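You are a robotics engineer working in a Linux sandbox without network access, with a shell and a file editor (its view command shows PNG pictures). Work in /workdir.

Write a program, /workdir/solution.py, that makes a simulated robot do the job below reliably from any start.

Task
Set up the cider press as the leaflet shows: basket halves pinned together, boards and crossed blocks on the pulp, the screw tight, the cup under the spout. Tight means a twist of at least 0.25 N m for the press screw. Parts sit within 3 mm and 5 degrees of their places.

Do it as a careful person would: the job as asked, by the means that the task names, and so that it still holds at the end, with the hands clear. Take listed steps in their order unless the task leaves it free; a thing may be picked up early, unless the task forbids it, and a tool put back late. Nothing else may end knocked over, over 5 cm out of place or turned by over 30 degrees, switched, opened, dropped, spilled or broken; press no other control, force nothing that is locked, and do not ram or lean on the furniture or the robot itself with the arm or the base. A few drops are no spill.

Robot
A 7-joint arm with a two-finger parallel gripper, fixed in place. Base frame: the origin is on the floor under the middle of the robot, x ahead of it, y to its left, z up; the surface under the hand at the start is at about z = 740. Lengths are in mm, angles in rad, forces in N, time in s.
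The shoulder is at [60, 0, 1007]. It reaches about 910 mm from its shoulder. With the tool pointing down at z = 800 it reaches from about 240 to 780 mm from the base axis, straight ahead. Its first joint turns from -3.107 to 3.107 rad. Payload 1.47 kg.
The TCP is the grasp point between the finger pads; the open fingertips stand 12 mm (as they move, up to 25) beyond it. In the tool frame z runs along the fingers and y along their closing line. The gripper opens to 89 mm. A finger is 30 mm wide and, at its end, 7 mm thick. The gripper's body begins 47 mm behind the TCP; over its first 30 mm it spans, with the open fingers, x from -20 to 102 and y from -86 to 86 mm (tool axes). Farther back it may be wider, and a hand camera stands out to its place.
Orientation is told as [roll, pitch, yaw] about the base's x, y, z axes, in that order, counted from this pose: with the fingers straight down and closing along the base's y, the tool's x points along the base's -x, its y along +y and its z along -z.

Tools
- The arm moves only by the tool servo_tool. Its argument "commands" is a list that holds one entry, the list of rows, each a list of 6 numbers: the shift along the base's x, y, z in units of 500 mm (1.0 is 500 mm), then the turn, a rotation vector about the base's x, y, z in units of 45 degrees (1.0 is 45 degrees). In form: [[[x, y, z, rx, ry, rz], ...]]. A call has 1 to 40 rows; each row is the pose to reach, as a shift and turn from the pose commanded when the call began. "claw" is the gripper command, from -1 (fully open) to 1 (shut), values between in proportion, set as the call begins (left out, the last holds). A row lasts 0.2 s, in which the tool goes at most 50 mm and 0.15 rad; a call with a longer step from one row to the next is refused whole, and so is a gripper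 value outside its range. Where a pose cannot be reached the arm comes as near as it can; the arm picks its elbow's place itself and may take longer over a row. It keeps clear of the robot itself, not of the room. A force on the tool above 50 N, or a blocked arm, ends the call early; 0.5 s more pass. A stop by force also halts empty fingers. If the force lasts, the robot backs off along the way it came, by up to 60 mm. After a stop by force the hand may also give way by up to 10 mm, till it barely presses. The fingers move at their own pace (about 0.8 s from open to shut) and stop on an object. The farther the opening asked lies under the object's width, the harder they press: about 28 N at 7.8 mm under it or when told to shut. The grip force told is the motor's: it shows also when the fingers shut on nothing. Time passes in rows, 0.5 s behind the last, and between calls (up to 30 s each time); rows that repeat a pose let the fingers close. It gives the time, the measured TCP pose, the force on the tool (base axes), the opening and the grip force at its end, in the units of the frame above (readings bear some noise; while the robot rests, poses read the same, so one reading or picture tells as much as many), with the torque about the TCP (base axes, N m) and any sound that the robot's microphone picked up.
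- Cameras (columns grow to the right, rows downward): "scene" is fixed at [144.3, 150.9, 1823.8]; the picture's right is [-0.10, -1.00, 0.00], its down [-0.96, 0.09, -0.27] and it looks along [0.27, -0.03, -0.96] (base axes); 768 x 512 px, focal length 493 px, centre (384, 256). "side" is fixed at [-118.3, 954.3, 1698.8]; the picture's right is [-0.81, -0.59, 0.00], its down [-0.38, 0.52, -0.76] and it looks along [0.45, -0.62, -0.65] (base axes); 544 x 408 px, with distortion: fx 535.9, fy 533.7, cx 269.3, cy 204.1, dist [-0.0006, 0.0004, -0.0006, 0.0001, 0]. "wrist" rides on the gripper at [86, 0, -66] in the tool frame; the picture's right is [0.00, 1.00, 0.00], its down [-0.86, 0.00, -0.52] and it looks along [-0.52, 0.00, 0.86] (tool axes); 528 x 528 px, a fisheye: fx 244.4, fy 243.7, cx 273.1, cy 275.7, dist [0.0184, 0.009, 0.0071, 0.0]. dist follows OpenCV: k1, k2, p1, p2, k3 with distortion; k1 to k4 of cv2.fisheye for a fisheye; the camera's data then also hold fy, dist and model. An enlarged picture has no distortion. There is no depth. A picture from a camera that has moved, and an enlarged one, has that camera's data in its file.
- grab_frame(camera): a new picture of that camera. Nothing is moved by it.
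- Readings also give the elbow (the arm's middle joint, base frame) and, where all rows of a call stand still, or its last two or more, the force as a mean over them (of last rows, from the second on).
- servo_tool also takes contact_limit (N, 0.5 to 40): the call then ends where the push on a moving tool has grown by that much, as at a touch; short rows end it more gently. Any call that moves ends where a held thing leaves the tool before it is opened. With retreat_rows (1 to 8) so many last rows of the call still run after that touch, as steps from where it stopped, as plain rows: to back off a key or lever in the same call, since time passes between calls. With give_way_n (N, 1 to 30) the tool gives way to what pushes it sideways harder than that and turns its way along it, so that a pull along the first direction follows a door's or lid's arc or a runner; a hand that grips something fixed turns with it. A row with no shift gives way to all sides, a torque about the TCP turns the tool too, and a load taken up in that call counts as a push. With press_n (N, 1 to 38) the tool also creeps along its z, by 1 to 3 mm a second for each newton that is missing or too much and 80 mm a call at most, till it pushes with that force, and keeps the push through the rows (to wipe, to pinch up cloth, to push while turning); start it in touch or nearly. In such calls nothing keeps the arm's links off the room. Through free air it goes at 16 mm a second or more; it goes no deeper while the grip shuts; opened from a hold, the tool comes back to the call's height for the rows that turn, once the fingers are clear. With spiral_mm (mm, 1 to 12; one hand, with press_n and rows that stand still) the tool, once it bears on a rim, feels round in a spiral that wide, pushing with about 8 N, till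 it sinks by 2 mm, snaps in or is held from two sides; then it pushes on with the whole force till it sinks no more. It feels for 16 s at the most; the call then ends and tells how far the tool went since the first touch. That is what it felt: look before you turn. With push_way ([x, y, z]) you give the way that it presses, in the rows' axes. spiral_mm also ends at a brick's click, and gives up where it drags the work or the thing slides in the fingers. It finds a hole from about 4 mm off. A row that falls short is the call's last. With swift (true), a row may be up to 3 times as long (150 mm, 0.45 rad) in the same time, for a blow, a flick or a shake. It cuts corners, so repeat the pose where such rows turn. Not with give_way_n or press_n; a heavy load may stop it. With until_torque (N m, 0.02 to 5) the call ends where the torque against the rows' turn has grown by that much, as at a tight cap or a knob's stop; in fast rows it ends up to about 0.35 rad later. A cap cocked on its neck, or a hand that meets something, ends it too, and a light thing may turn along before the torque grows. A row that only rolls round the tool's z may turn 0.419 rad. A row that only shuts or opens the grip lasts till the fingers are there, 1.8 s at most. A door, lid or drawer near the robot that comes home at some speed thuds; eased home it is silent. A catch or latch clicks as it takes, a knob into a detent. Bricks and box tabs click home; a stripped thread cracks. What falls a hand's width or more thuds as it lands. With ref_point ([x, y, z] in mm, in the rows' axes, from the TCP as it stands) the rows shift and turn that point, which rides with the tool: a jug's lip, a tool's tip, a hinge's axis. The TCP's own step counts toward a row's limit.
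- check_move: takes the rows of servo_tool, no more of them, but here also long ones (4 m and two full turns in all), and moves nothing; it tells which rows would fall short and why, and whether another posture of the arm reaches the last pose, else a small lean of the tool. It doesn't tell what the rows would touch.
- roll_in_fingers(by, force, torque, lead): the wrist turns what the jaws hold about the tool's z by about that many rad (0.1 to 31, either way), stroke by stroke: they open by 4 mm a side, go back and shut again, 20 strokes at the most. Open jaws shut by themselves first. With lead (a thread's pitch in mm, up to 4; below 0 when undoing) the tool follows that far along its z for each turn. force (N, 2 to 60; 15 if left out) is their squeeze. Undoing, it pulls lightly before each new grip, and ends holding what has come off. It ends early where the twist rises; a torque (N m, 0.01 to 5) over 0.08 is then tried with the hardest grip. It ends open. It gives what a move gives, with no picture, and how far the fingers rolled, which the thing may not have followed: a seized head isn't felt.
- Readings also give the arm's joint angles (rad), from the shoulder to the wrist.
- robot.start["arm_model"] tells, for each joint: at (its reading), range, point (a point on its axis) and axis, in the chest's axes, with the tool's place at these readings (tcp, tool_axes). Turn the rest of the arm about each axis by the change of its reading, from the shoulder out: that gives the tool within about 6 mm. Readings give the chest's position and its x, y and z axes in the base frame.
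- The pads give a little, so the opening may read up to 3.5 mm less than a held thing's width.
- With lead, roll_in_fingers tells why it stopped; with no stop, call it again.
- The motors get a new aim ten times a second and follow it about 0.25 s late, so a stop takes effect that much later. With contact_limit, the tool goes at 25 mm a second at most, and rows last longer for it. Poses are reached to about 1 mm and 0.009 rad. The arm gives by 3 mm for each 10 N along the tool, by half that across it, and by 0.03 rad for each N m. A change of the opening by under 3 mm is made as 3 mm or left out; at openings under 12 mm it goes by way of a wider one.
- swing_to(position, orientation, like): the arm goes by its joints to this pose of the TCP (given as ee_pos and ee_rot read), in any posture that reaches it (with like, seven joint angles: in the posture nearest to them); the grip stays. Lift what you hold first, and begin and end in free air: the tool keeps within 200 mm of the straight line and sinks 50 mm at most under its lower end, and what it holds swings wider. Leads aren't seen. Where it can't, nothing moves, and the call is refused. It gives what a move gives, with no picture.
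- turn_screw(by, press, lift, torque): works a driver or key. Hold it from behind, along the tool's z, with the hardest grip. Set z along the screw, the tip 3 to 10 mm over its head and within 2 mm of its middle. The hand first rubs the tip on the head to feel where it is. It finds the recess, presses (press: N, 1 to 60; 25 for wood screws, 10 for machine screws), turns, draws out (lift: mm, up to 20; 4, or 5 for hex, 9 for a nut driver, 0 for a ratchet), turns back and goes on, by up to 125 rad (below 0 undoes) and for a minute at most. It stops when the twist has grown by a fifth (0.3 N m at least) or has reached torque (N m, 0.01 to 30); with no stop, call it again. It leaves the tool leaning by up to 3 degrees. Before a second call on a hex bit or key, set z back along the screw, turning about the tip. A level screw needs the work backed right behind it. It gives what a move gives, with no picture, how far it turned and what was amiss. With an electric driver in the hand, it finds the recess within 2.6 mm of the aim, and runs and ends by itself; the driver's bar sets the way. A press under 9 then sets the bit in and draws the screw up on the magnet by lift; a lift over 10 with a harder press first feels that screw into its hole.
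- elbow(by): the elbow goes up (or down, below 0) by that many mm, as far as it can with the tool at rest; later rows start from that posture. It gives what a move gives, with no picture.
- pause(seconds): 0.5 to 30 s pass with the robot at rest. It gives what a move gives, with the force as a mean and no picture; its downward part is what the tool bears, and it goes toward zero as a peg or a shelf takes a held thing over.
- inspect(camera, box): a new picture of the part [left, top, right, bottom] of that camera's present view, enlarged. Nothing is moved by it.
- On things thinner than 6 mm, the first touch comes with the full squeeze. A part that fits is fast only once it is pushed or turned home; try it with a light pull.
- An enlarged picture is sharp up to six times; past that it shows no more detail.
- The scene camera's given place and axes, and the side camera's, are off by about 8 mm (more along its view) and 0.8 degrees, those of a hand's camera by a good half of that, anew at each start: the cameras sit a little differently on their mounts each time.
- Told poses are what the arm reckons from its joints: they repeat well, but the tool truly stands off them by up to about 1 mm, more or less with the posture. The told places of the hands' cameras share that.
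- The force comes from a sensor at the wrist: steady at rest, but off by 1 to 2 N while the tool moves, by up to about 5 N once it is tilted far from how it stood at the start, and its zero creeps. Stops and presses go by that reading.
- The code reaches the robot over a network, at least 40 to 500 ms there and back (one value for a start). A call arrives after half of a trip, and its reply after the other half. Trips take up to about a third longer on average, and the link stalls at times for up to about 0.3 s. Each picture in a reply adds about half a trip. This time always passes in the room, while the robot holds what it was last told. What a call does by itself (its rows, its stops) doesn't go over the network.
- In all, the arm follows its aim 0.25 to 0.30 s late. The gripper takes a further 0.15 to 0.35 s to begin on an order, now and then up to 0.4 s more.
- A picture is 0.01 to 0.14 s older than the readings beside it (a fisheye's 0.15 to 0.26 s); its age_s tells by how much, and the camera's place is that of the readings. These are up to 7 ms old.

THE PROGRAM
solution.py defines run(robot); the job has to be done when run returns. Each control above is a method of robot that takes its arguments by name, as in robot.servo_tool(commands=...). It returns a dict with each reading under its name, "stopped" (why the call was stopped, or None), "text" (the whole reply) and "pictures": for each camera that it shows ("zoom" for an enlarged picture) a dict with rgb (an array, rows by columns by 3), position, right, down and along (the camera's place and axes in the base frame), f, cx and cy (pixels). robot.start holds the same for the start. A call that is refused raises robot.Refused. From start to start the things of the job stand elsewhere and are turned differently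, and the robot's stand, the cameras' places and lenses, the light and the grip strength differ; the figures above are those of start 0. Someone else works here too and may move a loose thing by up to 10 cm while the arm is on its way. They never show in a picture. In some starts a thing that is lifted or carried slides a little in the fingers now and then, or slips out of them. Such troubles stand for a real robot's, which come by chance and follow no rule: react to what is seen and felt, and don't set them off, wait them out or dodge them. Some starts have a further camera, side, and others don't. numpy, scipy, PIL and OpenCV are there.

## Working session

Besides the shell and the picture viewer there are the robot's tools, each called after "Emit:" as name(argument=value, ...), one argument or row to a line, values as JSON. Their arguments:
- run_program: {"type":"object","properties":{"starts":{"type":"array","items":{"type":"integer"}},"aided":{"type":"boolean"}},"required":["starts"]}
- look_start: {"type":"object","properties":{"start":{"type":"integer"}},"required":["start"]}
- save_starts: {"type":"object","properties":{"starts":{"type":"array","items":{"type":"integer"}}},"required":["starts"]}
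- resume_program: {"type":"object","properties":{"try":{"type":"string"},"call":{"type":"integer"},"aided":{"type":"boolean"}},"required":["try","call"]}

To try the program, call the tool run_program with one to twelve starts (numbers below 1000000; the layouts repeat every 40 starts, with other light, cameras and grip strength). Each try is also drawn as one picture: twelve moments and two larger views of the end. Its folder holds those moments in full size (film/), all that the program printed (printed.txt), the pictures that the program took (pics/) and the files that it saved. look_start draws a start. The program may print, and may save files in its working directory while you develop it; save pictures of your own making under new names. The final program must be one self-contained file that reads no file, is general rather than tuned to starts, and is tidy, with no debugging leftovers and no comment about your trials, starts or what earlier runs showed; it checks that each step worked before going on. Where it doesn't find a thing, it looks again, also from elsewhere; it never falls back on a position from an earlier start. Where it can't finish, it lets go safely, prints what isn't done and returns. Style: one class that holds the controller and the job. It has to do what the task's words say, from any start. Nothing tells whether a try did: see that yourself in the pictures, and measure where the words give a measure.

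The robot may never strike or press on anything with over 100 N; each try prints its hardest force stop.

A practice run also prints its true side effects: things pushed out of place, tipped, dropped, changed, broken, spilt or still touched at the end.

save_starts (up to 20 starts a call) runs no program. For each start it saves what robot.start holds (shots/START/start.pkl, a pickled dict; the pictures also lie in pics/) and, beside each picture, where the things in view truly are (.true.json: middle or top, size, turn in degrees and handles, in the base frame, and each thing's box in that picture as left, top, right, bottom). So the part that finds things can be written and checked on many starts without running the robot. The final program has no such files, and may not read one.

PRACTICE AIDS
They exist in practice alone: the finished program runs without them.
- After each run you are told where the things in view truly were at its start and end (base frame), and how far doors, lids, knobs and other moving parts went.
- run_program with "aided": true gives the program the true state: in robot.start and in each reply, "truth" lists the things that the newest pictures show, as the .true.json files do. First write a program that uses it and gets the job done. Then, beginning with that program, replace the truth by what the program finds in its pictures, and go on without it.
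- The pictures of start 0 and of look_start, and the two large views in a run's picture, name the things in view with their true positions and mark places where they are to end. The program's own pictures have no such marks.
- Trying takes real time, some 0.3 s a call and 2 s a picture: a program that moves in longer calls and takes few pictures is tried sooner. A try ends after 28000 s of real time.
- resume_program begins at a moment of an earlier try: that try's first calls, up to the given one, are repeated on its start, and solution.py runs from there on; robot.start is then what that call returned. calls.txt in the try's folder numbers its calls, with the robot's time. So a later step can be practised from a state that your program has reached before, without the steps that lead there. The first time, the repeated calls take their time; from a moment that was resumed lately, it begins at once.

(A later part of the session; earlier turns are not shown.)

```bash
cd /workdir; sed -n 1,430p src/5_job.py
```

```text
# ---------------------------------------------------------------- the robot and the job

class Setback(Exception):
    """A step did not go as planned; near tells where to look for what has gone missing."""

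    def __init__(self, what, near=None):
        super().__init__(what)
        self.near = near


class CiderPress:
    def __init__(self, robot):
        self.robot, start = robot, robot.start
        model, chest = start["arm_model"], np.array(start["chest position"])
        self.model = Record(
            at=np.array(model["at"]), limits=np.array(model["range"]), points=model["point"] + chest,
            axes=unit(np.array(model["axis"])),
            tool=pose_of(Rotation.from_matrix(np.transpose(model["tool_axes"])).as_matrix(), model["tcp"] + chest))
        self.base = self.model.points[0]
        self.open_air = self.base + [380, 150, 0]
        self.tool = np.eye(4)
        self.held = None
        self.note(start)
        self.opening = self.gap
        self.lens = view_of(start["pictures"]["wrist"])
        self.correction = np.eye(4)
        self.stand = None
        self.things = []
        self.failed_grips = []
        self.steps = leaflet_steps()
        self.tight = False
        self.furniture = [obstacle(box(-2000, 2000, -2000, 2000, -50, 0, step=2000), shift(z=BENCH_Z)),
                          obstacle(drum(55, 0, 310), shift(*self.base[:2], BENCH_Z))]

    # ------------------------------------------------------------ the arm's geometry

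    def forward(self, joints):
        """Tool poses for rows of joint angles, with a point on each joint's axis and that axis."""
        chain, points, axes = np.tile(np.eye(4), (len(joints), 1, 1)), [], []
        for angles, point, axis in zip((joints - self.model.at).T, self.model.points, self.model.axes):
            points.append(chain[:, :3] @ [*point, 1])
            axes.append(chain[:, :3, :3] @ axis)
            link = np.tile(np.eye(4), (len(joints), 1, 1))
            link[:, :3, :3] = Rotation.from_rotvec(angles[:, None] * axis).as_matrix()
            link[:, :3, 3] = point - link[:, :3, :3] @ point
            chain = chain @ link
        return chain @ self.model.tool, np.stack(points, axis=1), np.stack(axes, axis=1)

    def inverse(self, tools):
        """Joint angles with the elbow up for each tool pose, and how awkward they are (inf: out of reach)."""
        tools = np.array(tools)
        wrist = tools[:, :3, 3] - 200 * tools[:, :3, 2] - self.base
        bearing = np.arctan2(wrist[:, 1], wrist[:, 0])
        yaw = np.arctan2(-tools[:, 1, 0] - tools[:, 0, 1], tools[:, 1, 1] - tools[:, 0, 0])
        joints = np.outer(bearing, [1, 0, 0, 0, 0, 0, 1]) + [0, 0.2, 0, 1.9, 0, 1.05, pi]
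        joints[:, 6] -= yaw
        low, high = self.model.limits.T + [[0.1], [-0.1]]
        low[2:], high[2:] = [0, 0.62, -2.4, 0.1, -9], [0, 3.1, 2.4, 2.9, 19]
        for _ in range(22):
            reached, points, axes = self.forward(joints)
            angles = Rotation.from_matrix(tools[:, :3, :3] @ reached[:, :3, :3].transpose(0, 2, 1)).as_rotvec()
            miss = np.c_[tools[:, :3, 3] - reached[:, :3, 3], 300 * angles]
            slopes = np.dstack([np.cross(axes, reached[:, None, :3, 3] - points), 300 * axes])
            slopes[:, 2] = 0
            step = np.linalg.solve(slopes @ slopes.transpose(0, 2, 1) + 30 * np.eye(7), slopes @ miss[..., None])
            joints = np.clip(joints + step[..., 0] / np.maximum(1, np.abs(step).max(axis=1) / 0.5), low, high)
        joints[:, 6] = (joints[:, 6] + pi) % (2 * pi) - pi
        roll = np.abs(joints[:, 6])
        strain = (2 * ramp(roll, 2.2, 2.85) ** 2 + ramp(joints[:, 3], 1.0, 0.6) ** 2
                  + ramp(joints[:, 3], 2.8, 3.1) ** 2 + ramp(joints[:, 5], 0.6, 0.1) ** 2
                  + ramp(np.abs(joints[:, 4]), 0.8, 2.0) ** 2)
        return joints, np.where((norm(miss, axis=1) < 0.5) & (roll < 2.85), strain, np.inf)

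    def within_reach(self, tool):
        """The nearest pose that the arm reaches easily, going from that one toward the middle of its range."""
        outward = (tool[:3, 3] - self.base) * [1, 1, 0]
        way = (400 - norm(outward)) * unit(outward)
        tools = [shift(*share * way) @ tool for share in np.linspace(0, 1, 12)]
        joints, _ = self.inverse(tools)
        misses = norm(self.forward(joints)[0] - tools, axis=(1, 2))
        return tools[np.argmax((misses < 0.5) & (joints[:, 3] > 0.78) & (joints[:, 3] < 2.85))]

    def obstacles(self, without=None):
        things = [self.stand, *self.things] if self.stand else []
        return self.furniture + [obstacle(SHAPES[t.kind], t.pose) for t in things
                                 if t is not without and t is not self.held]

    def room(self, joints, gap, obstacles, load=()):
        """How far hand, arm and load stay from each obstacle (columns) in each posture (rows), up to 40 mm."""
        tools, axles, _ = self.forward(joints)
        hand = hand_shape(round(gap))
        carried = np.vstack([hand.points, np.reshape(load, (-1, 3)), [[0, 0, -190], [0, 0, -250]]])
        forearm = axles[:, 3:4] + np.linspace(0, 1, 6)[:, None] * (axles[:, 4:5] - axles[:, 3:4])
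        points = np.hstack([carried @ tools[:, :3, :3].transpose(0, 2, 1) + tools[:, None, :3, 3], forearm])
        margins = np.r_[hand.margins, np.zeros(len(load)), 55, 60, np.full(6, 75)]
        room = np.full((len(joints), len(obstacles)), 40.0)
        points = points.astype(np.float32)
        squares = (points ** 2).sum(axis=2)
        for column, body in enumerate(obstacles):
            distances = squares - points @ np.float32(2 * body.middle) + np.float32(body.middle @ body.middle)
            rows, near = np.nonzero(distances < np.float32(body.radius + margins + 40) ** 2)
            for first in range(0, len(rows), 20000):
                r, n = rows[first:first + 20000], near[first:first + 20000]
                np.minimum.at(room[:, column], r, depth_outside(points[r, n], body.solids) - margins[n])
        return room

    # ------------------------------------------------------------ moving

    def note(self, reply):
        """Takes in the readings of a reply. They are noisy, so a tool pose that agrees with them is kept."""
        self.joints, self.gap = np.array(reply["joint angles"]), reply["finger_gap"]
        self.force = np.array(reply["ft_force"])
        read = pose_of(Rotation.from_euler("xyz", reply["ee_rot"]).as_matrix(), reply["ee_pos"]) @ TOOL_DOWN
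        way, angle = apart(read, self.tool)
        if reply["stopped"] or way > 1.5 or angle > 0.008:
            self.tool = read
        if self.held:
            self.held.pose = self.tool @ self.held.in_hand
        return reply

    def follow(self, poses, **options):
        """Runs the tool through the poses, one a row. Tells whether it got through without a stop."""
        for first in range(0, len(poses), 40):
            chunk = poses[first:first + 40]
            rows = [[*(p[:3, 3] - self.tool[:3, 3]) / 500, *untwist(p @ inv(self.tool))[3:] / (pi / 4)] for p in chunk]
            self.tool = chunk[-1]
            reply = self.note(self.robot.servo_tool(commands=[np.round(rows, 6).tolist()], **options))
            if reply["stopped"] or apart(self.tool, chunk[-1])[0] > 4: dbg("   stop", str(reply["stopped"])[:50], "of", len(rows), six(inv(chunk[-1]) @ self.tool), self.force)  #D
            if self.held and (self.gap < self.held.grip_gap - 4 or "left the tool" in str(reply["stopped"])):
                lost, self.held = self.held, None
                self.forget([lost])
                raise Setback(f"the {lost.kind} has slipped out", self.tool[:3, 3])
            if reply["stopped"]:
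                return False
        return apart(self.tool, poses[-1])[0] < 8

    def line(self, goal, step=20.0, **options):
        return self.follow(paced([self.tool, goal], step) + [goal], **options)

    def set_opening(self, opening):
        if abs(opening - self.opening) > 1:
            self.opening = opening
            self.follow([self.tool] * 4, claw=float(np.clip(1 - (opening + 0.4) / 44.6, -1, 1)))

    def stops_above(self, tool, height, inward):
        """The poses by which the tool rises straight to that height, and then moves that far in from the walls."""
        stops = [tool]
        if tool[2, 3] < height:
            top = self.within_reach(shift(z=height - tool[2, 3]) @ tool)
            stops += [between(tool, top, share) for share in (0.25, 0.5, 0.75, 1)]
        if inward:
            way = (self.open_air - stops[-1][:3, 3]) * [1, 1, 0]
            stops.append(self.within_reach(shift(*unit(way) * min(inward, norm(way))) @ stops[-1]))
        return stops

    def route(self, goal):
        """Tool poses of a way to the goal, by the joints and over whatever lies between."""
        load = apply(self.held.in_hand, outline_of(SHAPES[self.held.kind], 1e4 * X)[::3, :3]) if self.held else ()
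        obstacles, routes = self.obstacles(), []
        heights = BENCH_Z + np.array([0, 170, 230, 290, 350, 410, 470])[int(norm((goal - self.tool)[:2, 3]) > 110):]
        for height, inward in sorted(product(heights, (0, 120, 300)), key=lambda way: way[0] + 0.9 * way[1]):
            out, back = (self.stops_above(tool, height, inward) for tool in (self.tool, goal))
            joints, _ = self.inverse(out + back[::-1])
            joints[:len(out), 6] = np.unwrap([self.joints[6], *joints[:len(out), 6]])[1:]
            joints[len(out):, 6] = np.unwrap(joints[:len(out) - 1:-1, 6])[::-1]
            if np.abs(joints[1:, 6]).max() > 3.05:
                continue
            path = np.vstack([np.linspace(a, b, int(norm((b - a) * [30, 25, 0, 20, 12, 12, 6])) + 1, endpoint=False)
                              for a, b in zip(joints, joints[1:])] + [joints[-1]])
            tools = self.forward(path)[0]
            room = self.room(path, self.gap, obstacles, load)
            wanted = np.minimum(*[room[k] + 0.15 * norm(tools[:, :3, 3] - tools[k, :3, 3], axis=1)[:, None]
                                  for k in (0, -1)])
            spare = (room - np.minimum(wanted, 28)).min()
            if room.min() >= min(3, room[0].min() - 1, room[-1].min() - 1):
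                routes.append((spare - 0.01 * (height + inward), [self.tool, *tools[1:-1], goal], room.min(axis=1)))
                if spare > -4:
                    break
        if not routes:
            raise Setback("no free way for the arm")
        if spare < -4 or inward: dbg("   route", height, inward, round(max(r[0] for r in routes)), len(path))  #D
        return max(routes, key=lambda route: route[0])[1:]

    def travel(self, goal):
        tools, room = self.route(goal)
        airy = np.flatnonzero(room[1:-1] > 39) + 1
        legs = [tools]
        if abs(self.joints[2]) > 0.3 and len(airy) and not self.held:
            legs = [tools[:airy[0] + 1], tools[airy[0]:]]
        for leg in legs:
            if leg is not legs[0]:
                self.swing(leg[0])
            if not self.follow(paced(leg, 35 if self.held else 48) + leg[-1:]):
                raise Setback("the arm was stopped on its way")
        if abs(self.joints[2]) > 0.6: dbg("   joints", self.joints - self.inverse([goal])[0][0])  #D

    def swing(self, goal):
        """Brings the elbow back up, which drifts aside in the course of the rows."""
        angles = Rotation.from_matrix((goal @ TOOL_DOWN)[:3, :3]).as_euler("xyz")
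        try:
            self.note(self.robot.swing_to(position=goal[:3, 3].tolist(), orientation=angles.tolist(),
                                          like=self.inverse([goal])[0][0].tolist()))
        except self.robot.Refused:
            dbg("   swing refused")  #D
            pass

    # ------------------------------------------------------------ looking

    def frame_around(self, things):
        """The part of the hand camera's picture that holds the things."""
        self.lens.pose = self.tool @ CAMERA_MOUNT @ self.correction
        pixels = project(self.lens, np.vstack([apply(t.pose, points_of(SHAPES[t.kind])) for t in things]))
        return np.clip([pixels.min(axis=0) - 14, pixels.max(axis=0) + 14], 95, 445).astype(int)

    def picture(self, corners=None):
        """A view from the hand camera, enlarged to the corners where they are given."""
        if corners is None:
            view = view_of(self.robot.grab_frame(camera="wrist")["pictures"]["wrist"], self.correction)
            self.lens.grey = view.grey
        else:
            reply = self.robot.inspect(camera="wrist", box=np.ravel(corners).tolist())
            view = view_of(reply["pictures"]["zoom"], self.correction)
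            view.grey = self.lens.grey
        self.tool = view.told @ inv(CAMERA_MOUNT)
        hand = hand_shape(round(self.gap))
        view.hand = [planes @ inv(self.tool) for planes in hand.solids]
        view.hand_corners = [apply(self.tool, corners) for corners in hand.boxes]
        keep(self, view)  #D
        return view

    def look(self, *things):
        """A view from the hand camera, enlarged around the things where some are given."""
        corners = self.frame_around(things) if things else np.zeros((2, 2))
        return self.picture(corners if np.diff(corners, axis=0).min() > 25 else None)

    def close_ups(self, view, thing):
        """The enlarged tiles of the view just taken that show the thing."""
        first, last = np.searchsorted(TILE_EDGES[1:-1], self.frame_around([thing]) + [[10], [-10]])
        cells = list(product(*map(range, first, last + 1)))
        for cell in cells:
            if cell not in view.tiles:
                view.tiles[cell] = self.picture([TILE_EDGES[list(cell)] - 2, TILE_EDGES[np.add(cell, 1)] + 2])
        return [view.tiles[cell] for cell in cells]

    def vantage(self, point, yaw, slant, distance):
        """A tool pose whose camera looks at the point; yaw counts from the point's bearing, slant from the plumb."""
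        bearing = np.arctan2(*(point - self.base)[1::-1])
        camera = shift(*point) @ turn((bearing + yaw) * Z) @ turn(-slant * Y) @ TOOL_DOWN @ turn(pi / 2 * Z)
        return self.within_reach(camera @ shift(z=-distance) @ inv(CAMERA_MOUNT))

    def solids(self, near, without=()):
        """The solids of the things around a pose, which may hide what stands there."""
        return [planes @ inv(t.pose) for t in [self.stand, *self.things]
                if id(t) not in map(id, without) and apart(t.pose, near)[0] < 330 for planes in SHAPES[t.kind].solids]

    def best_fit(self, form, starts, views, **options):
        return max((fit(form, pose, views, **options) for pose in starts), key=lambda found: found.quality,
                   default=Record(quality=0.0))

    def find_stand(self, views):
        middle = self.base + [390, 150, 0]
        found = max((self.best_fit(SHAPES["stand"], sightings(SHAPES["stand"], view, middle, 600, cell=5, count=3),
                                   [view], reach=10) for view in views), key=lambda found: found.quality)
        dbg("stand", found.quality)  #D
        if found.quality > 0.35:
            self.stand = Record(kind="stand", pose=found.pose)
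        return found.quality > 0.35

    def calibrate(self, views):
        """Finds how the camera truly sits on the hand, from views of the stand."""
        form, play = SHAPES["stand"], np.r_[ON_SURFACE, 6, 6, 6, 0.02, 0.02, 0.02]
        singles = [fit(form, self.stand.pose, [view], reach=10) for view in views]
        scans = [scan(v, visible_edges(v, form, s.pose, []), s.pose, 1.5) for v, s in zip(views, singles)]
        start, drift = self.stand.pose, np.r_[np.zeros(6), untwist(self.correction)]
        frame = shift(*start[:3, 3])
        for width in (None, None, 3.0, 2.0, 1.5, 1.0, 1.0):
            rows, offsets, weights = [], [], []
            for view, single, scanned in zip(views, singles, scans):
                if width:
                    scanned = scan(view, visible_edges(view, form, self.stand.pose, []), self.stand.pose, width)
                    offset, weight = nearest_edges(scanned)
                else:
                    seen = apply(view.pose @ inv(view.told @ self.correction), scanned.points)
                    modelled = apply(self.stand.pose @ inv(single.pose), scanned.points)
                    offset, weight = ((seen - modelled) * scanned.normals).sum(axis=1), np.ones(len(seen))
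                rows.append(np.c_[leverage(scanned, frame), -leverage(scanned, view.pose)])
                offsets.append(offset)
                weights.append(weight)
            drift += solve(np.vstack(rows), np.hstack(offsets), np.hstack(weights), play, drift, (width or 15) / 3)
            self.stand.pose = frame @ twist(drift[:6]) @ inv(frame) @ start
            for view in views:
                view.pose = view.told @ twist(drift[6:])
        self.correction = twist(drift[6:])
        shares = [np.mean(np.abs(offset) < 0.6) for offset in offsets]
        dbg("calibration", drift[6:9], drift[9:] * 1000, np.array(shares), np.array([s.quality for s in singles]))  #D
        return min(shares) > 0.5

    def find_furniture(self, view):
        """Finds the bench, and with it the wall at its end, and the leaflets that stand on it."""
        middle, ahead = self.stand.pose[:3, 3], self.ahead
        yaw = np.arctan2(ahead[1], ahead[0])
        form, corner = SHAPES["bench"], middle - 300 * ahead - 450 * np.cross(Z, ahead)
        bench = self.best_fit(form, sightings(form, view, corner, 250, (yaw - 0.3, yaw + 0.3), 5), [view], reach=8)
        if bench.quality > 0.25:
            self.furniture.append(obstacle(box(0, 900, -300, -12, 0, 1200, step=300), bench.pose))
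        form = SHAPES["leaflet"]
        starts = sightings(form, view, middle + 170 * ahead, 260, (yaw - 0.4, yaw + 0.4), 5)
        leaflet = self.best_fit(form, [p for p in starts if (p[:3, 3] - middle) @ ahead > 60], [view], reach=8)
        if leaflet.quality > 0.3:
            self.furniture += [obstacle(form, leaflet.pose @ shift(y=y)) for y in (0, 440)]
        dbg("bench", bench.quality, untwist(bench.pose), "leaflet", leaflet.quality, untwist(inv(bench.pose) @ leaflet.pose))  #D

    def vacant(self, kind, pose):
        """Whether a thing can stand there without running into another."""
        others = self.solids(pose, [t for t in self.things if t.kind == "rack" and kind in ("pin", "screw")])
        points = apply(pose, 0.9 * points_of(SHAPES[kind]) + 0.1 * MIDDLES[kind])
        return not others or np.mean(depth_outside(points, others) < -1) < 0.08

    def candidates(self, kind, view, middle):
        """Poses about the middle where a thing of that kind may be."""
        racks = [t.pose @ spin for t in self.things if t.kind == "rack" for spin in spins(2)]
        placed = [self.stand.pose @ spot.pose for spot in self.spots(kind) if spot.tries and not spot.thing]
        if kind == "pin":
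            return placed + [rack @ shift(x, 0, 40) for rack in racks for x in (-65, -10)]
        rest = LYING_SCREW if kind == "screw" else np.eye(4)
        yaws = (0, 2 * pi if kind == "screw" else 0.01 if kind in ROUND else 2 * pi / SYMMETRY[kind])
        poses = sightings(moved(rest, SHAPES[kind]), view, middle, 330, yaws, 3, 6 + PARTS[kind])
        poses = [pose @ rest for pose in poses if self.vacant(kind, pose @ rest)]
        return placed + poses + [rack @ shift(60) for rack in racks if kind == "screw"]

    def refit(self, kind, pose, views, reach=6.0, without=(), rise=0.02):
        """Fits a thing that rests on something, whose height is known to within the rise."""
        others = self.solids(pose, without)
        if kind == "screw" and not upright(pose):
            return fit(SHAPES[kind], pose, views, others, np.array([20, 0.5, 20, 0.3, 0.01, 0.2]), reach,
                       pose @ shift(z=110) @ turn((np.arctan2(*pose[2, 1::-1]) - pi / 2) * Z))
        play = np.r_[ON_SURFACE[:2], rise, ON_SURFACE[3:5], 5e-5 if kind in ROUND else 0.5]
        return fit(SHAPES[kind], pose, views, others, play, reach)

    def missing(self):
        return [kind for kind, count in PARTS.items() if sum(t.kind == kind for t in self.things) < count]

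    def in_sight(self, thing, view):
        """Whether most of a thing shows in the part of the view that can be enlarged."""
        points = apply(thing.pose, points_of(SHAPES[thing.kind]))
        pixels = project(view, points)
        shown = ((pixels > TILE_EDGES[0]) & (pixels < TILE_EDGES[-1])).all(axis=1)
        shown &= ~hidden(points + Z, view.pose[:3, 3], view.hand + self.solids(thing.pose, [thing]))
        return shown.mean() > 0.6

    def check_loose(self, view, middle, radius):
        """Forgets the loose things about the middle that are not where they were. Tells whether all are."""
        loose = [t for t in self.loose() if norm((t.pose[:3, 3] - middle)[:2]) < radius and self.in_sight(t, view)]
        gone = []
        for thing in loose:
            found = self.refit(thing.kind, thing.pose, [view], 5, [thing])
            if found.quality < 0.6 or displacement(thing, found.pose) > 3:
                found = self.refit(thing.kind, thing.pose, self.close_ups(view, thing), 8, [thing], 1)
                dbg("   doubt", thing.kind, round(found.edges, 2), round(found.colour, 2), found.count, six(inv(thing.pose) @ found.pose), err(thing))  #D
                if found.quality < 0.48:
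                    gone.append(thing)
                else:
                    thing.pose = shift(z=(thing.pose - found.pose)[2, 3] * upright(thing.pose)) @ found.pose
        self.forget(gone)
        return not gone

    def forget(self, things):
        self.things = [t for t in self.things if id(t) not in map(id, things)]
        for spot in self.spots():
            if id(spot.thing) in map(id, things):
                spot.thing = None

    def spots(self, kind=None):
        return [spot for name, spots in self.steps for spot in spots if kind in (None, name)]

    def loose(self, kind=None):
        """The things that are neither at a place on the press nor in the hand."""
        taken = [self.held, *[spot.thing for spot in self.spots()]]
        return [t for t in self.things if kind in (None, t.kind) and id(t) not in map(id, taken)]

    def spot_missing(self, view, point):
        """Looks in the view just taken for the missing things; each has to pass in the enlarged tiles."""
        for kind in self.missing():
            turns = [turn(k * pi / 9 * Z) for k in range(3 if kind == "screw" else 1)]
            rough = [self.refit(kind, pose, [view], 7) for pose in self.candidates(kind, view, point)]
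            for guess in sorted(rough, key=lambda guess: -guess.quality * (0.4 + 0.6 * guess.alone)):
                thing = Record(kind=kind, pose=guess.pose)
                if kind not in self.missing() or guess.quality < 0.25 or not self.in_sight(thing, view):
                    continue
                found = max((self.refit(kind, guess.pose @ spin, self.close_ups(view, thing), 5) for spin in turns),
                            key=lambda found: found.quality)
                thing.pose = found.pose
                cand(thing, guess, found)  #D
                if found.quality > 0.62 and self.vacant(kind, found.pose):
                    self.things.append(thing)

    def search(self, point, yaw):
        """Looks down at that part of the bench for things that have gone and for missing ones."""
        self.travel(self.vantage(point, yaw, 0, 450))
        view = self.look()
        all_tiles(self, view, point)  #D
        self.check_loose(view, point, 330)
        self.spot_missing(view, point)

    def find_missing(self, near=None):
        """Looks for the missing things: first near that point, then over the whole bench, each time from elsewhere."""
        middle, left = self.stand.pose[:3, 3], np.cross(Z, self.ahead)
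        lookouts = [(middle + x * self.ahead + y * left, yaw) for x, y, yaw in (
            (-70, 200, -pi / 2), (-70, -200, pi / 2), (-200, 0, pi / 2), (-150, 330, -pi / 2), (-150, -330, pi / 2),
            (80, 250, pi), (80, -250, pi), (-100, 150, pi / 2), (-100, -150, -pi / 2))]
        if near is not None:
            lookouts.insert(0, (np.r_[near[:2], BENCH_Z], np.copysign(pi / 2, (middle - near) @ left)))
        for point, yaw in lookouts:
            if self.missing():
                self.search(point, yaw)
        dbg("missing", self.missing())  #D

    def survey(self):
        """Finds the stand, the camera's true place, the furniture and all parts."""
        if not self.find_stand([view_of(p) for name, p in self.robot.start["pictures"].items() if name != "side"]):
            for bearing in (0.0, 0.8, -0.5, 1.4):
                self.travel(self.vantage(apply(turn(bearing * Z), [500, 0, BENCH_Z]), pi / 2, 0, 480))
                if self.find_stand([self.look()]):
                    break
            else:
                raise Setback("the press stand was not found")
        for _ in range(3):
            self.travel(self.vantage(self.stand.pose[:3, 3], pi / 2, 0, 470))
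            wide = self.look()
```

```bash
cd /workdir; sed -n 431,860p src/5_job.py
```

```text
            self.find_stand([wide])
            close = [self.look(self.stand)]
            for yaw, slant, distance in ((1.0, 0.6, 300), (pi, 0.6, 300), (-1.0, 0.6, 300), (-pi / 2, 0, 330)):
                self.travel(self.vantage(apply(self.stand.pose, [0, 0, 100]), yaw, slant, distance))
                close.append(self.look(self.stand))
            if self.calibrate(close):
                break
        spout = self.stand.pose[:3, 0]
        self.ahead = spout * np.sign(spout @ (self.stand.pose[:3, 3] - self.base))
        self.open_air = self.stand.pose[:3, 3] - 100 * self.ahead
        wide.pose = wide.told @ self.correction
        self.find_furniture(wide)
        self.find_missing()
        self.mark_work_area()

    def mark_work_area(self):
        """The part of the bench that the press's things span."""
        points = np.vstack([apply(t.pose, SHAPES[t.kind].edges[::5, :3]) for t in [self.stand, *self.things]
                            if t.kind != "screw"])
        self.work_area = solid(points[:, :2], 0, 2000).solids[0]

    def check_stand(self, view):
        """Fits the stand in the view, and takes its new place over where it has been pushed."""
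        found = fit(SHAPES["stand"], self.stand.pose, [view], self.solids(self.stand.pose, [self.stand]), reach=5)
        dbg("   press", round(found.quality, 2), found.count, six(inv(self.stand.pose) @ found.pose))  #D
        if found.count > 120 and found.quality < 0.4:
            raise Setback("the press is not where it was")
        if found.count > 120 and displacement(self.stand, found.pose) > 5:
            change = found.pose @ inv(self.stand.pose)
            for thing in [self.stand, *[spot.thing for spot in self.spots() if spot.thing]]:
                thing.pose = change @ thing.pose
            raise Setback("the press has been pushed")
        return found.pose

    def review(self):
        """Looks down on the press, and measures against the stand where each part on it lies."""
        self.set_opening(88)
        self.travel(self.vantage(self.stand.pose[:3, 3] - 20 * self.ahead, pi, 0, 450))
        view = self.look(self.stand, *[spot.thing for spot in self.spots() if spot.thing])
        view.pose = self.stand.pose @ inv(self.check_stand(view)) @ view.pose
        for step, (kind, spots) in enumerate(self.steps):
            for thing in [spot.thing for spot in spots if spot.thing]:
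                found = self.refit(kind, thing.pose, [view], 4, [thing])
                if step >= self.begun() or found.quality < .5 or displacement(thing, found.pose) > 1.5: dbg("   review", kind, round(found.quality, 2), found.count, six(inv(thing.pose) @ found.pose), err(Record(kind=kind, pose=found.pose)))  #D
                if found.quality > 0.45:
                    thing.pose = found.pose
                elif step >= self.begun() and kind != "screw":
                    self.forget([thing])
                    raise Setback(f"the {kind} is not in its place", thing.pose[:3, 3])

    def track(self, thing, view, reach=6.0, rise=0.02):
        """Fits a resting thing anew. Tells how far it lies from where it was thought to be."""
        found = self.refit(thing.kind, thing.pose, [view], reach, [thing], rise)
        dbg("   track", thing.kind, round(found.edges, 2), round(found.colour, 2), found.count, six(inv(thing.pose) @ found.pose))  #D
        if found.quality < 0.4:
            self.forget([thing])
            raise Setback(f"the {thing.kind} is not where it was", thing.pose[:3, 3])
        change, thing.pose = displacement(thing, found.pose), found.pose
        return change

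    def fit_in_hand(self, view, pose):
        """Fits the held thing, which may have slid down between the pads or swung about their middle."""
        closing = self.tool[:3, 1]
        across = unit(np.cross(closing, Z))
        frame = pose_of(np.c_[across, closing, np.cross(across, closing)], apply(self.tool, [0, 0, fingertip(self.gap) - 7]))
        return fit(SHAPES[self.held.kind], pose, [view], (), IN_FINGERS, 6, frame)

    def track_held(self):
        """Follows the held thing where it has slid in the fingers."""
        thing = self.held
        view = self.look(thing)
        thing.pose = self.tool @ thing.in_hand
        found = self.fit_in_hand(view, thing.pose)
        dbg("   held", round(found.edges, 2), round(found.colour, 2), found.count, six(inv(self.tool) @ found.pose @ thing.bias @ inv(thing.in_hand)), self.gap, hand_err(self, found.pose @ thing.bias))  #D
        if found.quality > 0.35 and displacement(thing, found.pose @ thing.bias) > 1:
            thing.pose = found.pose @ thing.bias
            thing.in_hand = inv(self.tool) @ thing.pose

    # ------------------------------------------------------------ taking and placing

    def grip_costs(self, grips, paths, gaps, obstacles, limit):
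        """What each grip costs on its path of tool poses: inf out of reach or without room.

        Room is checked in the order of the cost so far, and only up to the limit's number of good grips.
        """
        joints, strain = self.inverse(np.reshape(paths, (-1, 4, 4)))
        joints, strain = joints.reshape(len(paths), -1, 7), strain.reshape(len(paths), -1).max(axis=1) + grips
        costs = np.full(len(paths), np.inf)
        for k in np.argsort(strain)[:np.isfinite(strain).sum()]:
            room = self.room(joints[k], gaps[k], obstacles).min(axis=0)
            if room.min() > 0.3:
                costs[k] = strain[k] + np.sum(2 * ramp(room, 3.5, 0) + 0.3 * ramp(room, 25, 5))
                if np.isfinite(costs).sum() >= limit:
                    break
        return costs

    def way_out(self, thing):
        """The offsets by which a thing is lifted."""
        if thing.kind == "cup" and norm(apply(inv(self.stand.pose), thing.pose[:3, 3]) - [135, 0, 16]) < 25:
            return WAY_IN["cup"][::-1] @ self.stand.pose[:3, :3].T
        return np.array([Z * (60 if upright(thing.pose) and thing.kind in ("pin", "screw") else 35)])

    def way_in(self, kind, spot):
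        """The offsets by which a thing comes to the spot. A board passes the rim of the basket where that stands."""
        ways = WAY_IN[kind] @ (self.stand.pose @ spot.pose if kind == "board" else self.stand.pose)[:3, :3].T
        for half in self.spots("basket half"):
            if kind == "board" and half.thing and half.pose[0, 0] * spot.pose[0, 0] > 0:
                ways[:-1, :2] += (half.thing.pose - self.stand.pose)[:2, 3]
        return ways

    def take_costs(self, thing, grips, obstacles, limit=60):
        """What each grip costs for taking the thing. A flat view of it is inexact, so a low camera costs more."""
        tools = [thing.pose @ grip.tool for grip in grips]
        paths = [[tool, tool @ shift(z=-35), tool @ shift(z=-70), shift(*self.way_out(thing)[-1]) @ tool]
                 for tool in tools]
        costs = [grip.cost + 1.5 * ramp((tool @ CAMERA_MOUNT - tool)[2, 3], 62, 10)
                 + sum(kind == thing.kind and norm(failed - grip.tool) < 3 for kind, failed in self.failed_grips)
                 for grip, tool in zip(grips, tools)]
        return self.grip_costs(costs, paths, [g.opening for g in grips], obstacles, limit)

    def best_put(self, thing, grips, costs, targets, ways, spot=None):
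        """Of the grips at these costs and the target poses, the best pair for setting the thing down."""
        pairs = list(product(np.flatnonzero(np.isfinite(costs)), targets))
        if not pairs:
            return Record(cost=np.inf)
        paths = [[shift(*way) @ target @ grips[k].tool for way in [0 * Z, 45 * Z, *ways[:2]]] for k, target in pairs]
        if spot and thing.kind == "pin":
            for path, (k, target) in zip(paths, pairs):
                path += [target @ shift(z=z) @ turn(-prong_side(grips[k]) * PIN_LEAN * X) @ grips[k].tool
                         for z in (25, 40)]
        totals = self.grip_costs([costs[k] for k, _ in pairs], paths, [grips[k].opening - 3 for k, _ in pairs],
                                 self.obstacles(thing), 25)
        k, target = pairs[np.argmin(totals)]
        return Record(cost=totals.min(), thing=thing, grip=grips[k], target=target, ways=ways, spot=spot)

    def plans(self, thing, spots, obstacles=None):
        """For each spot on the press, the best way to bring the thing there in one grip."""
        grips = grips_of(thing)
        costs = self.take_costs(thing, grips, obstacles or self.obstacles())
        return [self.best_put(thing, grips, costs, [self.stand.pose @ spot.pose @ s for s in spins(SYMMETRY[thing.kind])],
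                              self.way_in(thing.kind, spot), spot) for spot in spots]

    def place_for(self, thing, spot):
        """The pose at the spot that is the nearest for the thing."""
        target = self.stand.pose @ spot.pose
        if thing.kind in ROUND + ("screw",):
            return target @ turn(untwist(inv(target) @ thing.pose)[5] * Z)
        return min((target @ spin for spin in spins(SYMMETRY[thing.kind])), key=lambda pose: displacement(thing, pose))

    def nudge(self, spot):
        """A plan that lifts the thing at the spot a little and sets it right."""
        thing, grips = spot.thing, grips_of(spot.thing)
        costs = self.take_costs(thing, grips, self.obstacles())
        return self.best_put(thing, grips, costs, [self.place_for(thing, spot)], np.array([4 * Z]), spot)

    def built_up(self, kind):
        """The obstacles that the press will be when a thing of that kind has its turn."""
        last = max(k for k, step in enumerate(self.steps) if step[0] == kind)
        return [obstacle(SHAPES[name], self.stand.pose @ spot.pose) for name, spots in self.steps[:last] for spot in spots]

    def stopover(self, thing, spots):
        """A plan that sets the thing down on a free part of the bench, from where one grip gets it to a spot."""
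        grips, others = grips_of(thing), self.obstacles(thing)
        costs = self.take_costs(thing, grips, self.obstacles())
        rest = np.eye(4)
        if thing.kind == "screw":
            rest = LYING_SCREW @ turn((pi - np.arctan2(*thing.pose[2, 1::-1])) * Z)
        points = apply(rest, SHAPES[thing.kind].edges[:, :3])
        middle = (points.min(axis=0) + points.max(axis=0)) / 2 * [1, 1, 0]
        later = others + self.built_up(thing.kind)
        grid = np.array([[x, y, BENCH_Z + 10] for x in range(-300, 800, 20) for y in range(-600, 900, 20)])
        grid = grid[depth_outside(grid, [self.work_area]) < -20]
        space = depth_outside(grid, [s for body in later[1:] for s in body.solids]) - norm((points - middle)[:, :2], axis=1).max()
        merit = np.minimum(space, 60) - 0.2 * np.abs(norm((grid - self.base)[:, :2], axis=1) - 450)
        merit += 0.3 * np.minimum(norm(grid - self.stand.pose[:3, 3], axis=1), 300)
        merit[space < 6] = -np.inf
        for _ in range(4):
            if np.isinf(merit.max()) or np.isinf(costs.min()):
                break
            centre = grid[np.argmax(merit)]
            merit[norm(grid - centre, axis=1) < 70] = -np.inf
            options = []
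            for spin in spins(8 if SYMMETRY[thing.kind] < 3 or thing.kind == "screw" else 1):
                there = Record(kind=thing.kind, pose=shift(*centre[:2], BENCH_Z) @ spin @ shift(*-middle) @ rest)
                turns = spins(1 if thing.kind == "screw" else SYMMETRY[thing.kind])
                plan = self.best_put(thing, grips, costs, [there.pose @ t for t in turns], [40 * Z, 12 * Z])
                if np.isfinite(plan.cost):
                    plan.cost += min(p.cost for p in self.plans(there, spots, later + [obstacle(SHAPES[thing.kind], there.pose)]))
                    options.append(plan)
            best = min(options, key=lambda plan: plan.cost, default=Record(cost=np.inf))
            if np.isfinite(best.cost):
                return best
        return Record(cost=np.inf)

    def choose(self, kind, spots):
        """The next move toward filling the spots: of the best assignment, the harder half first."""
        loose = self.loose(kind)
        if not loose:
            raise Setback(f"a {kind} was not found")
        table = [self.plans(thing, spots) for thing in loose]
        options = [[table[row][column] for column, row in enumerate(rows)]
                   for rows in permutations(range(len(loose)), len(spots))] or table
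        best = min(options, key=lambda plans: sum(min(plan.cost, 20) for plan in plans))
        direct = [plan for plan in best if np.isfinite(plan.cost)]
        if direct:
            return max(direct, key=lambda plan: plan.cost)
        for thing in loose:
            plan = self.stopover(thing, spots)
            if np.isfinite(plan.cost):
                return plan
        raise Setback(f"no grip was found for the {kind}")

    def walled_in(self, thing):
        """Whether the press, once built up, will leave no good grip on the thing."""
        obstacles = self.furniture + [obstacle(SHAPES[t.kind], t.pose) for t in (self.stand, thing)]
        return self.take_costs(thing, grips_of(thing), obstacles + self.built_up(thing.kind), 10).min() > 6

    def take(self, plan):
        thing, grip, nudging = plan.thing, plan.grip, plan.spot and plan.spot.thing is plan.thing
        self.set_opening(grip.opening)
        above, was = thing.pose @ grip.tool @ shift(z=-70), thing.pose
        if not nudging:
            self.travel(self.within_reach(shift(z=max(0, BENCH_Z + 165 - above[2, 3])) @ above))
            if not self.check_loose(self.look(), was[:3, 3], 220) or displacement(thing, was) > 8:
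                raise Setback(f"something has been moved near the {thing.kind}", was[:3, 3])
        self.travel(thing.pose @ grip.tool @ shift(z=-70))
        for back in (35, 0):
            if self.track(thing, self.look(thing), 5) > 8:
                raise Setback(f"the {thing.kind} has been moved", was[:3, 3])
            if not self.line(thing.pose @ grip.tool @ shift(z=-back), 8, contact_limit=6):
                raise Setback(f"the fingers met something on their way to the {thing.kind}", was[:3, 3])
        if nudging:
            self.track(thing, self.look(thing), 3)
            plan.target = thing.pose @ inv(was) @ plan.target
        self.set_opening(-1)
        if abs(self.gap - grip.width + 1.5) > 4.5:
            raise Setback(f"the fingers missed the {thing.kind}", was[:3, 3])
        view = self.look(thing)
        self.track(thing, view, 3)
        ways = plan.ways if nudging else self.way_out(thing)
        thing.way_back = Record(thing=thing, grip=grip, target=thing.pose, ways=ways[::-1], spot=None)
        self.held, thing.grip_gap, thing.in_hand = thing, self.gap, inv(self.tool) @ thing.pose
        thing.bias = inv(self.fit_in_hand(view, thing.pose).pose) @ thing.pose
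        dbg("   bias", self.gap, six(thing.in_hand @ thing.bias @ inv(thing.in_hand)), err(thing), hand_err(self, thing.pose, True))  #D
        if nudging:
            plan.spot.thing = None
        if not self.carry([shift(*way) @ thing.pose for way in ways], 10, 15):
            raise Setback(f"the {thing.kind} did not come up")

    def carry(self, poses, step, limit):
        """Takes the held thing through these poses, as far as it gets without a touch."""
        tools = [self.tool, *[pose @ inv(self.held.in_hand) for pose in poses]]
        return self.follow(paced(tools, step) + tools[-1:], contact_limit=limit)

    def lower(self, plan, attempt):
        """Brings the held thing in along its way and down onto its place."""
        aside = SEARCH[attempt] @ self.stand.pose[:3, :3].T
        poses = [shift(*way + aside) @ plan.target for way in [*plan.ways, -0.8 * Z]]
        second = min(1, len(plan.ways) - 1)
        self.carry(poses[second:second + 1], 8, 5)
        self.track_held()
        self.carry(poses[second:], 3, 4)

    def insert_pin(self, plan, attempt):
        """Leans the pin, so that the prong under the camera goes in first and draws its eye to the right distance."""
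        target, near, pin = plan.target, prong_side(plan.grip), plan.thing
        self.carry([shift(z=max(0, 36 + (target - pin.pose)[2, 3])) @ pin.pose, target @ shift(0, -26 * near, 40)], 8, 5)
        self.track_held()
        view = self.look(*[Record(kind="pin", pose=target @ shift(x, y, -8)) for x, y in oblong(-16, 16, -16, 16)])
        eyes = []
        for half in (spot.thing for spot in self.spots("basket half")):
            eye = min(EYES, key=lambda eye: norm(apply(half.pose, eye) - target[:3, 3]))
            found = fit(SHAPES[half.kind], half.pose, [view], self.solids(half.pose, [half]), AT_JOINT, 3,
                        shift(*apply(half.pose, eye)))
            dbg("   half", round(found.edges, 2), round(found.colour, 2), found.count, apply(found.pose, eye) - apply(half.pose, eye))  #D
            eyes.append(apply(inv(target) @ (found.pose if found.quality > 0.4 else half.pose), eye))
        back, front = sorted(eyes, key=lambda eye: eye[1])
        plan.target = target @ shift(*(back + front)[:2] / 2) @ turn(np.arctan2(*(front - back)[:2] * [-1, 1]) * Z)
        half_span = norm(front - back) / 2
        dbg("   eyes", back, front)  #D
        target = plan.target @ shift(y=1.2 * (0, 1, -1, 0, 2, -2)[attempt])

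        def prong(side, height, lean):
            return target @ shift(0, side * half_span, height) @ turn(-near * lean * X) @ shift(0, -side * 12, 24)

        if self.carry([prong(near, 12, PIN_LEAN), prong(near, 6, PIN_LEAN)], 8, 4) and \
                self.carry([prong(near, -2, PIN_LEAN), prong(-near, 24 * np.sin(PIN_LEAN) - 2, PIN_LEAN),
                            prong(-near, -2, 0), prong(-near, -5, 0)], 1.5, 4):
            self.carry([prong(-near, -25.5, 0) @ shift(y=near * np.clip(half_span - 12, -0.5, 0.5))], 3, 6)

    def put(self, plan):
        """Sets the held thing down at its target, and lets go once it is down."""
        thing, start = plan.thing, shift(*plan.ways[0]) @ plan.target
        if displacement(thing, start) > 20:
            self.travel(start @ inv(thing.in_hand))
            self.track_held()
            if plan.spot:
                self.check_stand(self.look())
        for attempt in range(len(SEARCH)):
            (self.insert_pin if plan.spot and thing.kind == "pin" else self.lower)(plan, attempt)
            self.track_held()
            short = (thing.pose - plan.target)[2, 3]
            dbg("   short", round(short, 1), self.force, err(thing))  #D
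            if short < (4.5 if thing.kind == "screw" else 3) and displacement(thing, plan.target) < 9:
                break
        else:
            raise Setback(f"the {thing.kind} did not go down into its place")
        self.release(plan.grip.opening - 3)
        thing.pose = pose_of(plan.target[:3, :3], [*thing.pose[:2, 3], plan.target[2, 3]])
        if plan.spot:
            plan.spot.thing = thing
            plan.spot.tries += 1
        self.line(shift(z=45) @ self.tool, 10)

    def release(self, opening):
        self.held = None
        self.set_opening(opening)

    def carry_out(self, plan):
        dbg("grip", plan.thing.kind, six(plan.grip.tool @ TOOL_DOWN), plan.grip.opening, plan.cost, "to", six(plan.spot.pose if plan.spot else plan.target), "NUDGE %.1f" % displacement(plan.thing, plan.target) if len(plan.ways) == 1 and plan.thing.kind != "pin" else "")  #D
        self.failed_grips.append((plan.thing.kind, plan.grip.tool))
        self.take(plan)
        self.put(plan)
        self.failed_grips.pop()
        if plan.spot:
            self.review()
        else:
            self.track(plan.thing, self.look(plan.thing))

    def tip_height(self, screw):
        """Measures how high the tip of the screw stands on the press."""
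        self.track_turned(screw, self.look(screw))
        return (screw.pose - self.stand.pose)[2, 3]

    def track_turned(self, screw, view):
        """Fits the screw on the axis of the press, whatever its height and its turn."""
        starts = [self.stand.pose @ shift(z=z) @ turn(k * pi / 12 * Z) for z in (149, 155, 162) for k in range(4)]
        found = self.best_fit(SHAPES["screw"], starts, [view], others=self.solids(screw.pose, [screw]),
                              play=np.array([0.5, 0.5, 5, 5e-5, 5e-5, 0.3]), reach=3)
        dbg("   screw", found.quality, six(inv(self.stand.pose) @ found.pose), err(Record(kind="screw", pose=found.pose)))  #D
        if found.quality < 0.45:
            raise Setback("the screw does not stand in the nut")
        screw.pose = found.pose

    def tighten(self, screw):
        """Turns the screw down by its knob until it is tight."""
        grips = [self.stand.pose @ shift(z=106 + fingertip(54)) @ spin @ TOOL_DOWN for spin in spins(24)]
        joints, strain = self.inverse([shift(z=162) @ grip for grip in grips])
        grip = grips[np.argmin(strain + np.abs(joints[:, 6]))]
        self.set_opening(68)
        self.travel(shift(z=195) @ grip)
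        if not self.line(shift(z=self.tip_height(screw)) @ grip, 8, contact_limit=5):
            raise Setback("the fingers met something on their way to the knob")
        for _ in range(4):
            reply = self.note(self.robot.roll_in_fingers(by=31, force=20, torque=0.5, lead=3))
            dbg("   roll", reply["stopped"], reply["fingers rolled"], reply["ee_pos"])  #D
            self.opening = self.gap
            if reply["stopped"]:
                break
        self.line(shift(z=40) @ self.tool, 10)
        self.tight = "torque" in str(reply["stopped"]) and self.tip_height(screw) < TIGHT_TIP + 4
        if not self.tight:
            raise Setback("the screw did not come tight")
        self.review()

    def back_off(self):
        """Frees the hand after a setback: puts what it holds back where it was taken, and rises."""
        if self.held:
            self.carry([shift(z=20) @ self.held.pose], 8, 10)
            self.put(self.held.way_back)
        else:
            self.set_opening(max(self.opening, self.gap + 8 * (self.opening < 0)))
            self.line(self.tool @ shift(z=-35), 8, contact_limit=10)

    def begun(self):
        """The number of the last step that has been begun."""
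        return max([k for k, (_, spots) in enumerate(self.steps) if any(spot.thing for spot in spots)], default=0)

    def next_step(self):
        """Does the next thing that the leaflet asks for. Tells whether there was any."""
        checkpoint(self)  #D
        for step, (kind, spots) in enumerate(self.steps):
            for spot, thing in product(spots, self.loose(kind)):
                if not spot.thing and displacement(thing, self.place_for(thing, spot)) < 12:
                    spot.thing = thing
            for spot in spots:
                if (spot.thing and step >= self.begun() and kind not in ("pin", "screw") and spot.tries < 4
                        and displacement(spot.thing, self.place_for(spot.thing, spot)) > TOLERANCE
                        and np.isfinite((plan := self.nudge(spot)).cost)):
                    self.carry_out(plan)
                    return True
            if free := [spot for spot in spots if not spot.thing]:
                self.carry_out(self.choose(kind, free))
                return True
            if kind == "screw" and not self.tight:
                self.tighten(spots[0].thing)
                return True
        return False

    def assemble(self):
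        setback = None
        for _ in range(8):
            try:
                if setback:
                    self.back_off()
                    self.find_missing(setback.near)
                while self.next_step():
                    pass
                return
            except Setback as trouble:
                dbg("SETBACK", trouble)  #D
                if "not found" in str(trouble): return  #D
                setback = trouble

    def run(self):
        self.survey()
        for kind, spots in dict(self.steps[2:]).items():
            for thing in [t for t in self.things if t.kind == kind and self.walled_in(t)]:
                plan = self.stopover(thing, spots)
                if np.isfinite(plan.cost):
                    self.carry_out(plan)
        self.assemble()


def run(robot):
    debug_run(robot); return  #D
    CiderPress(robot).run()
```

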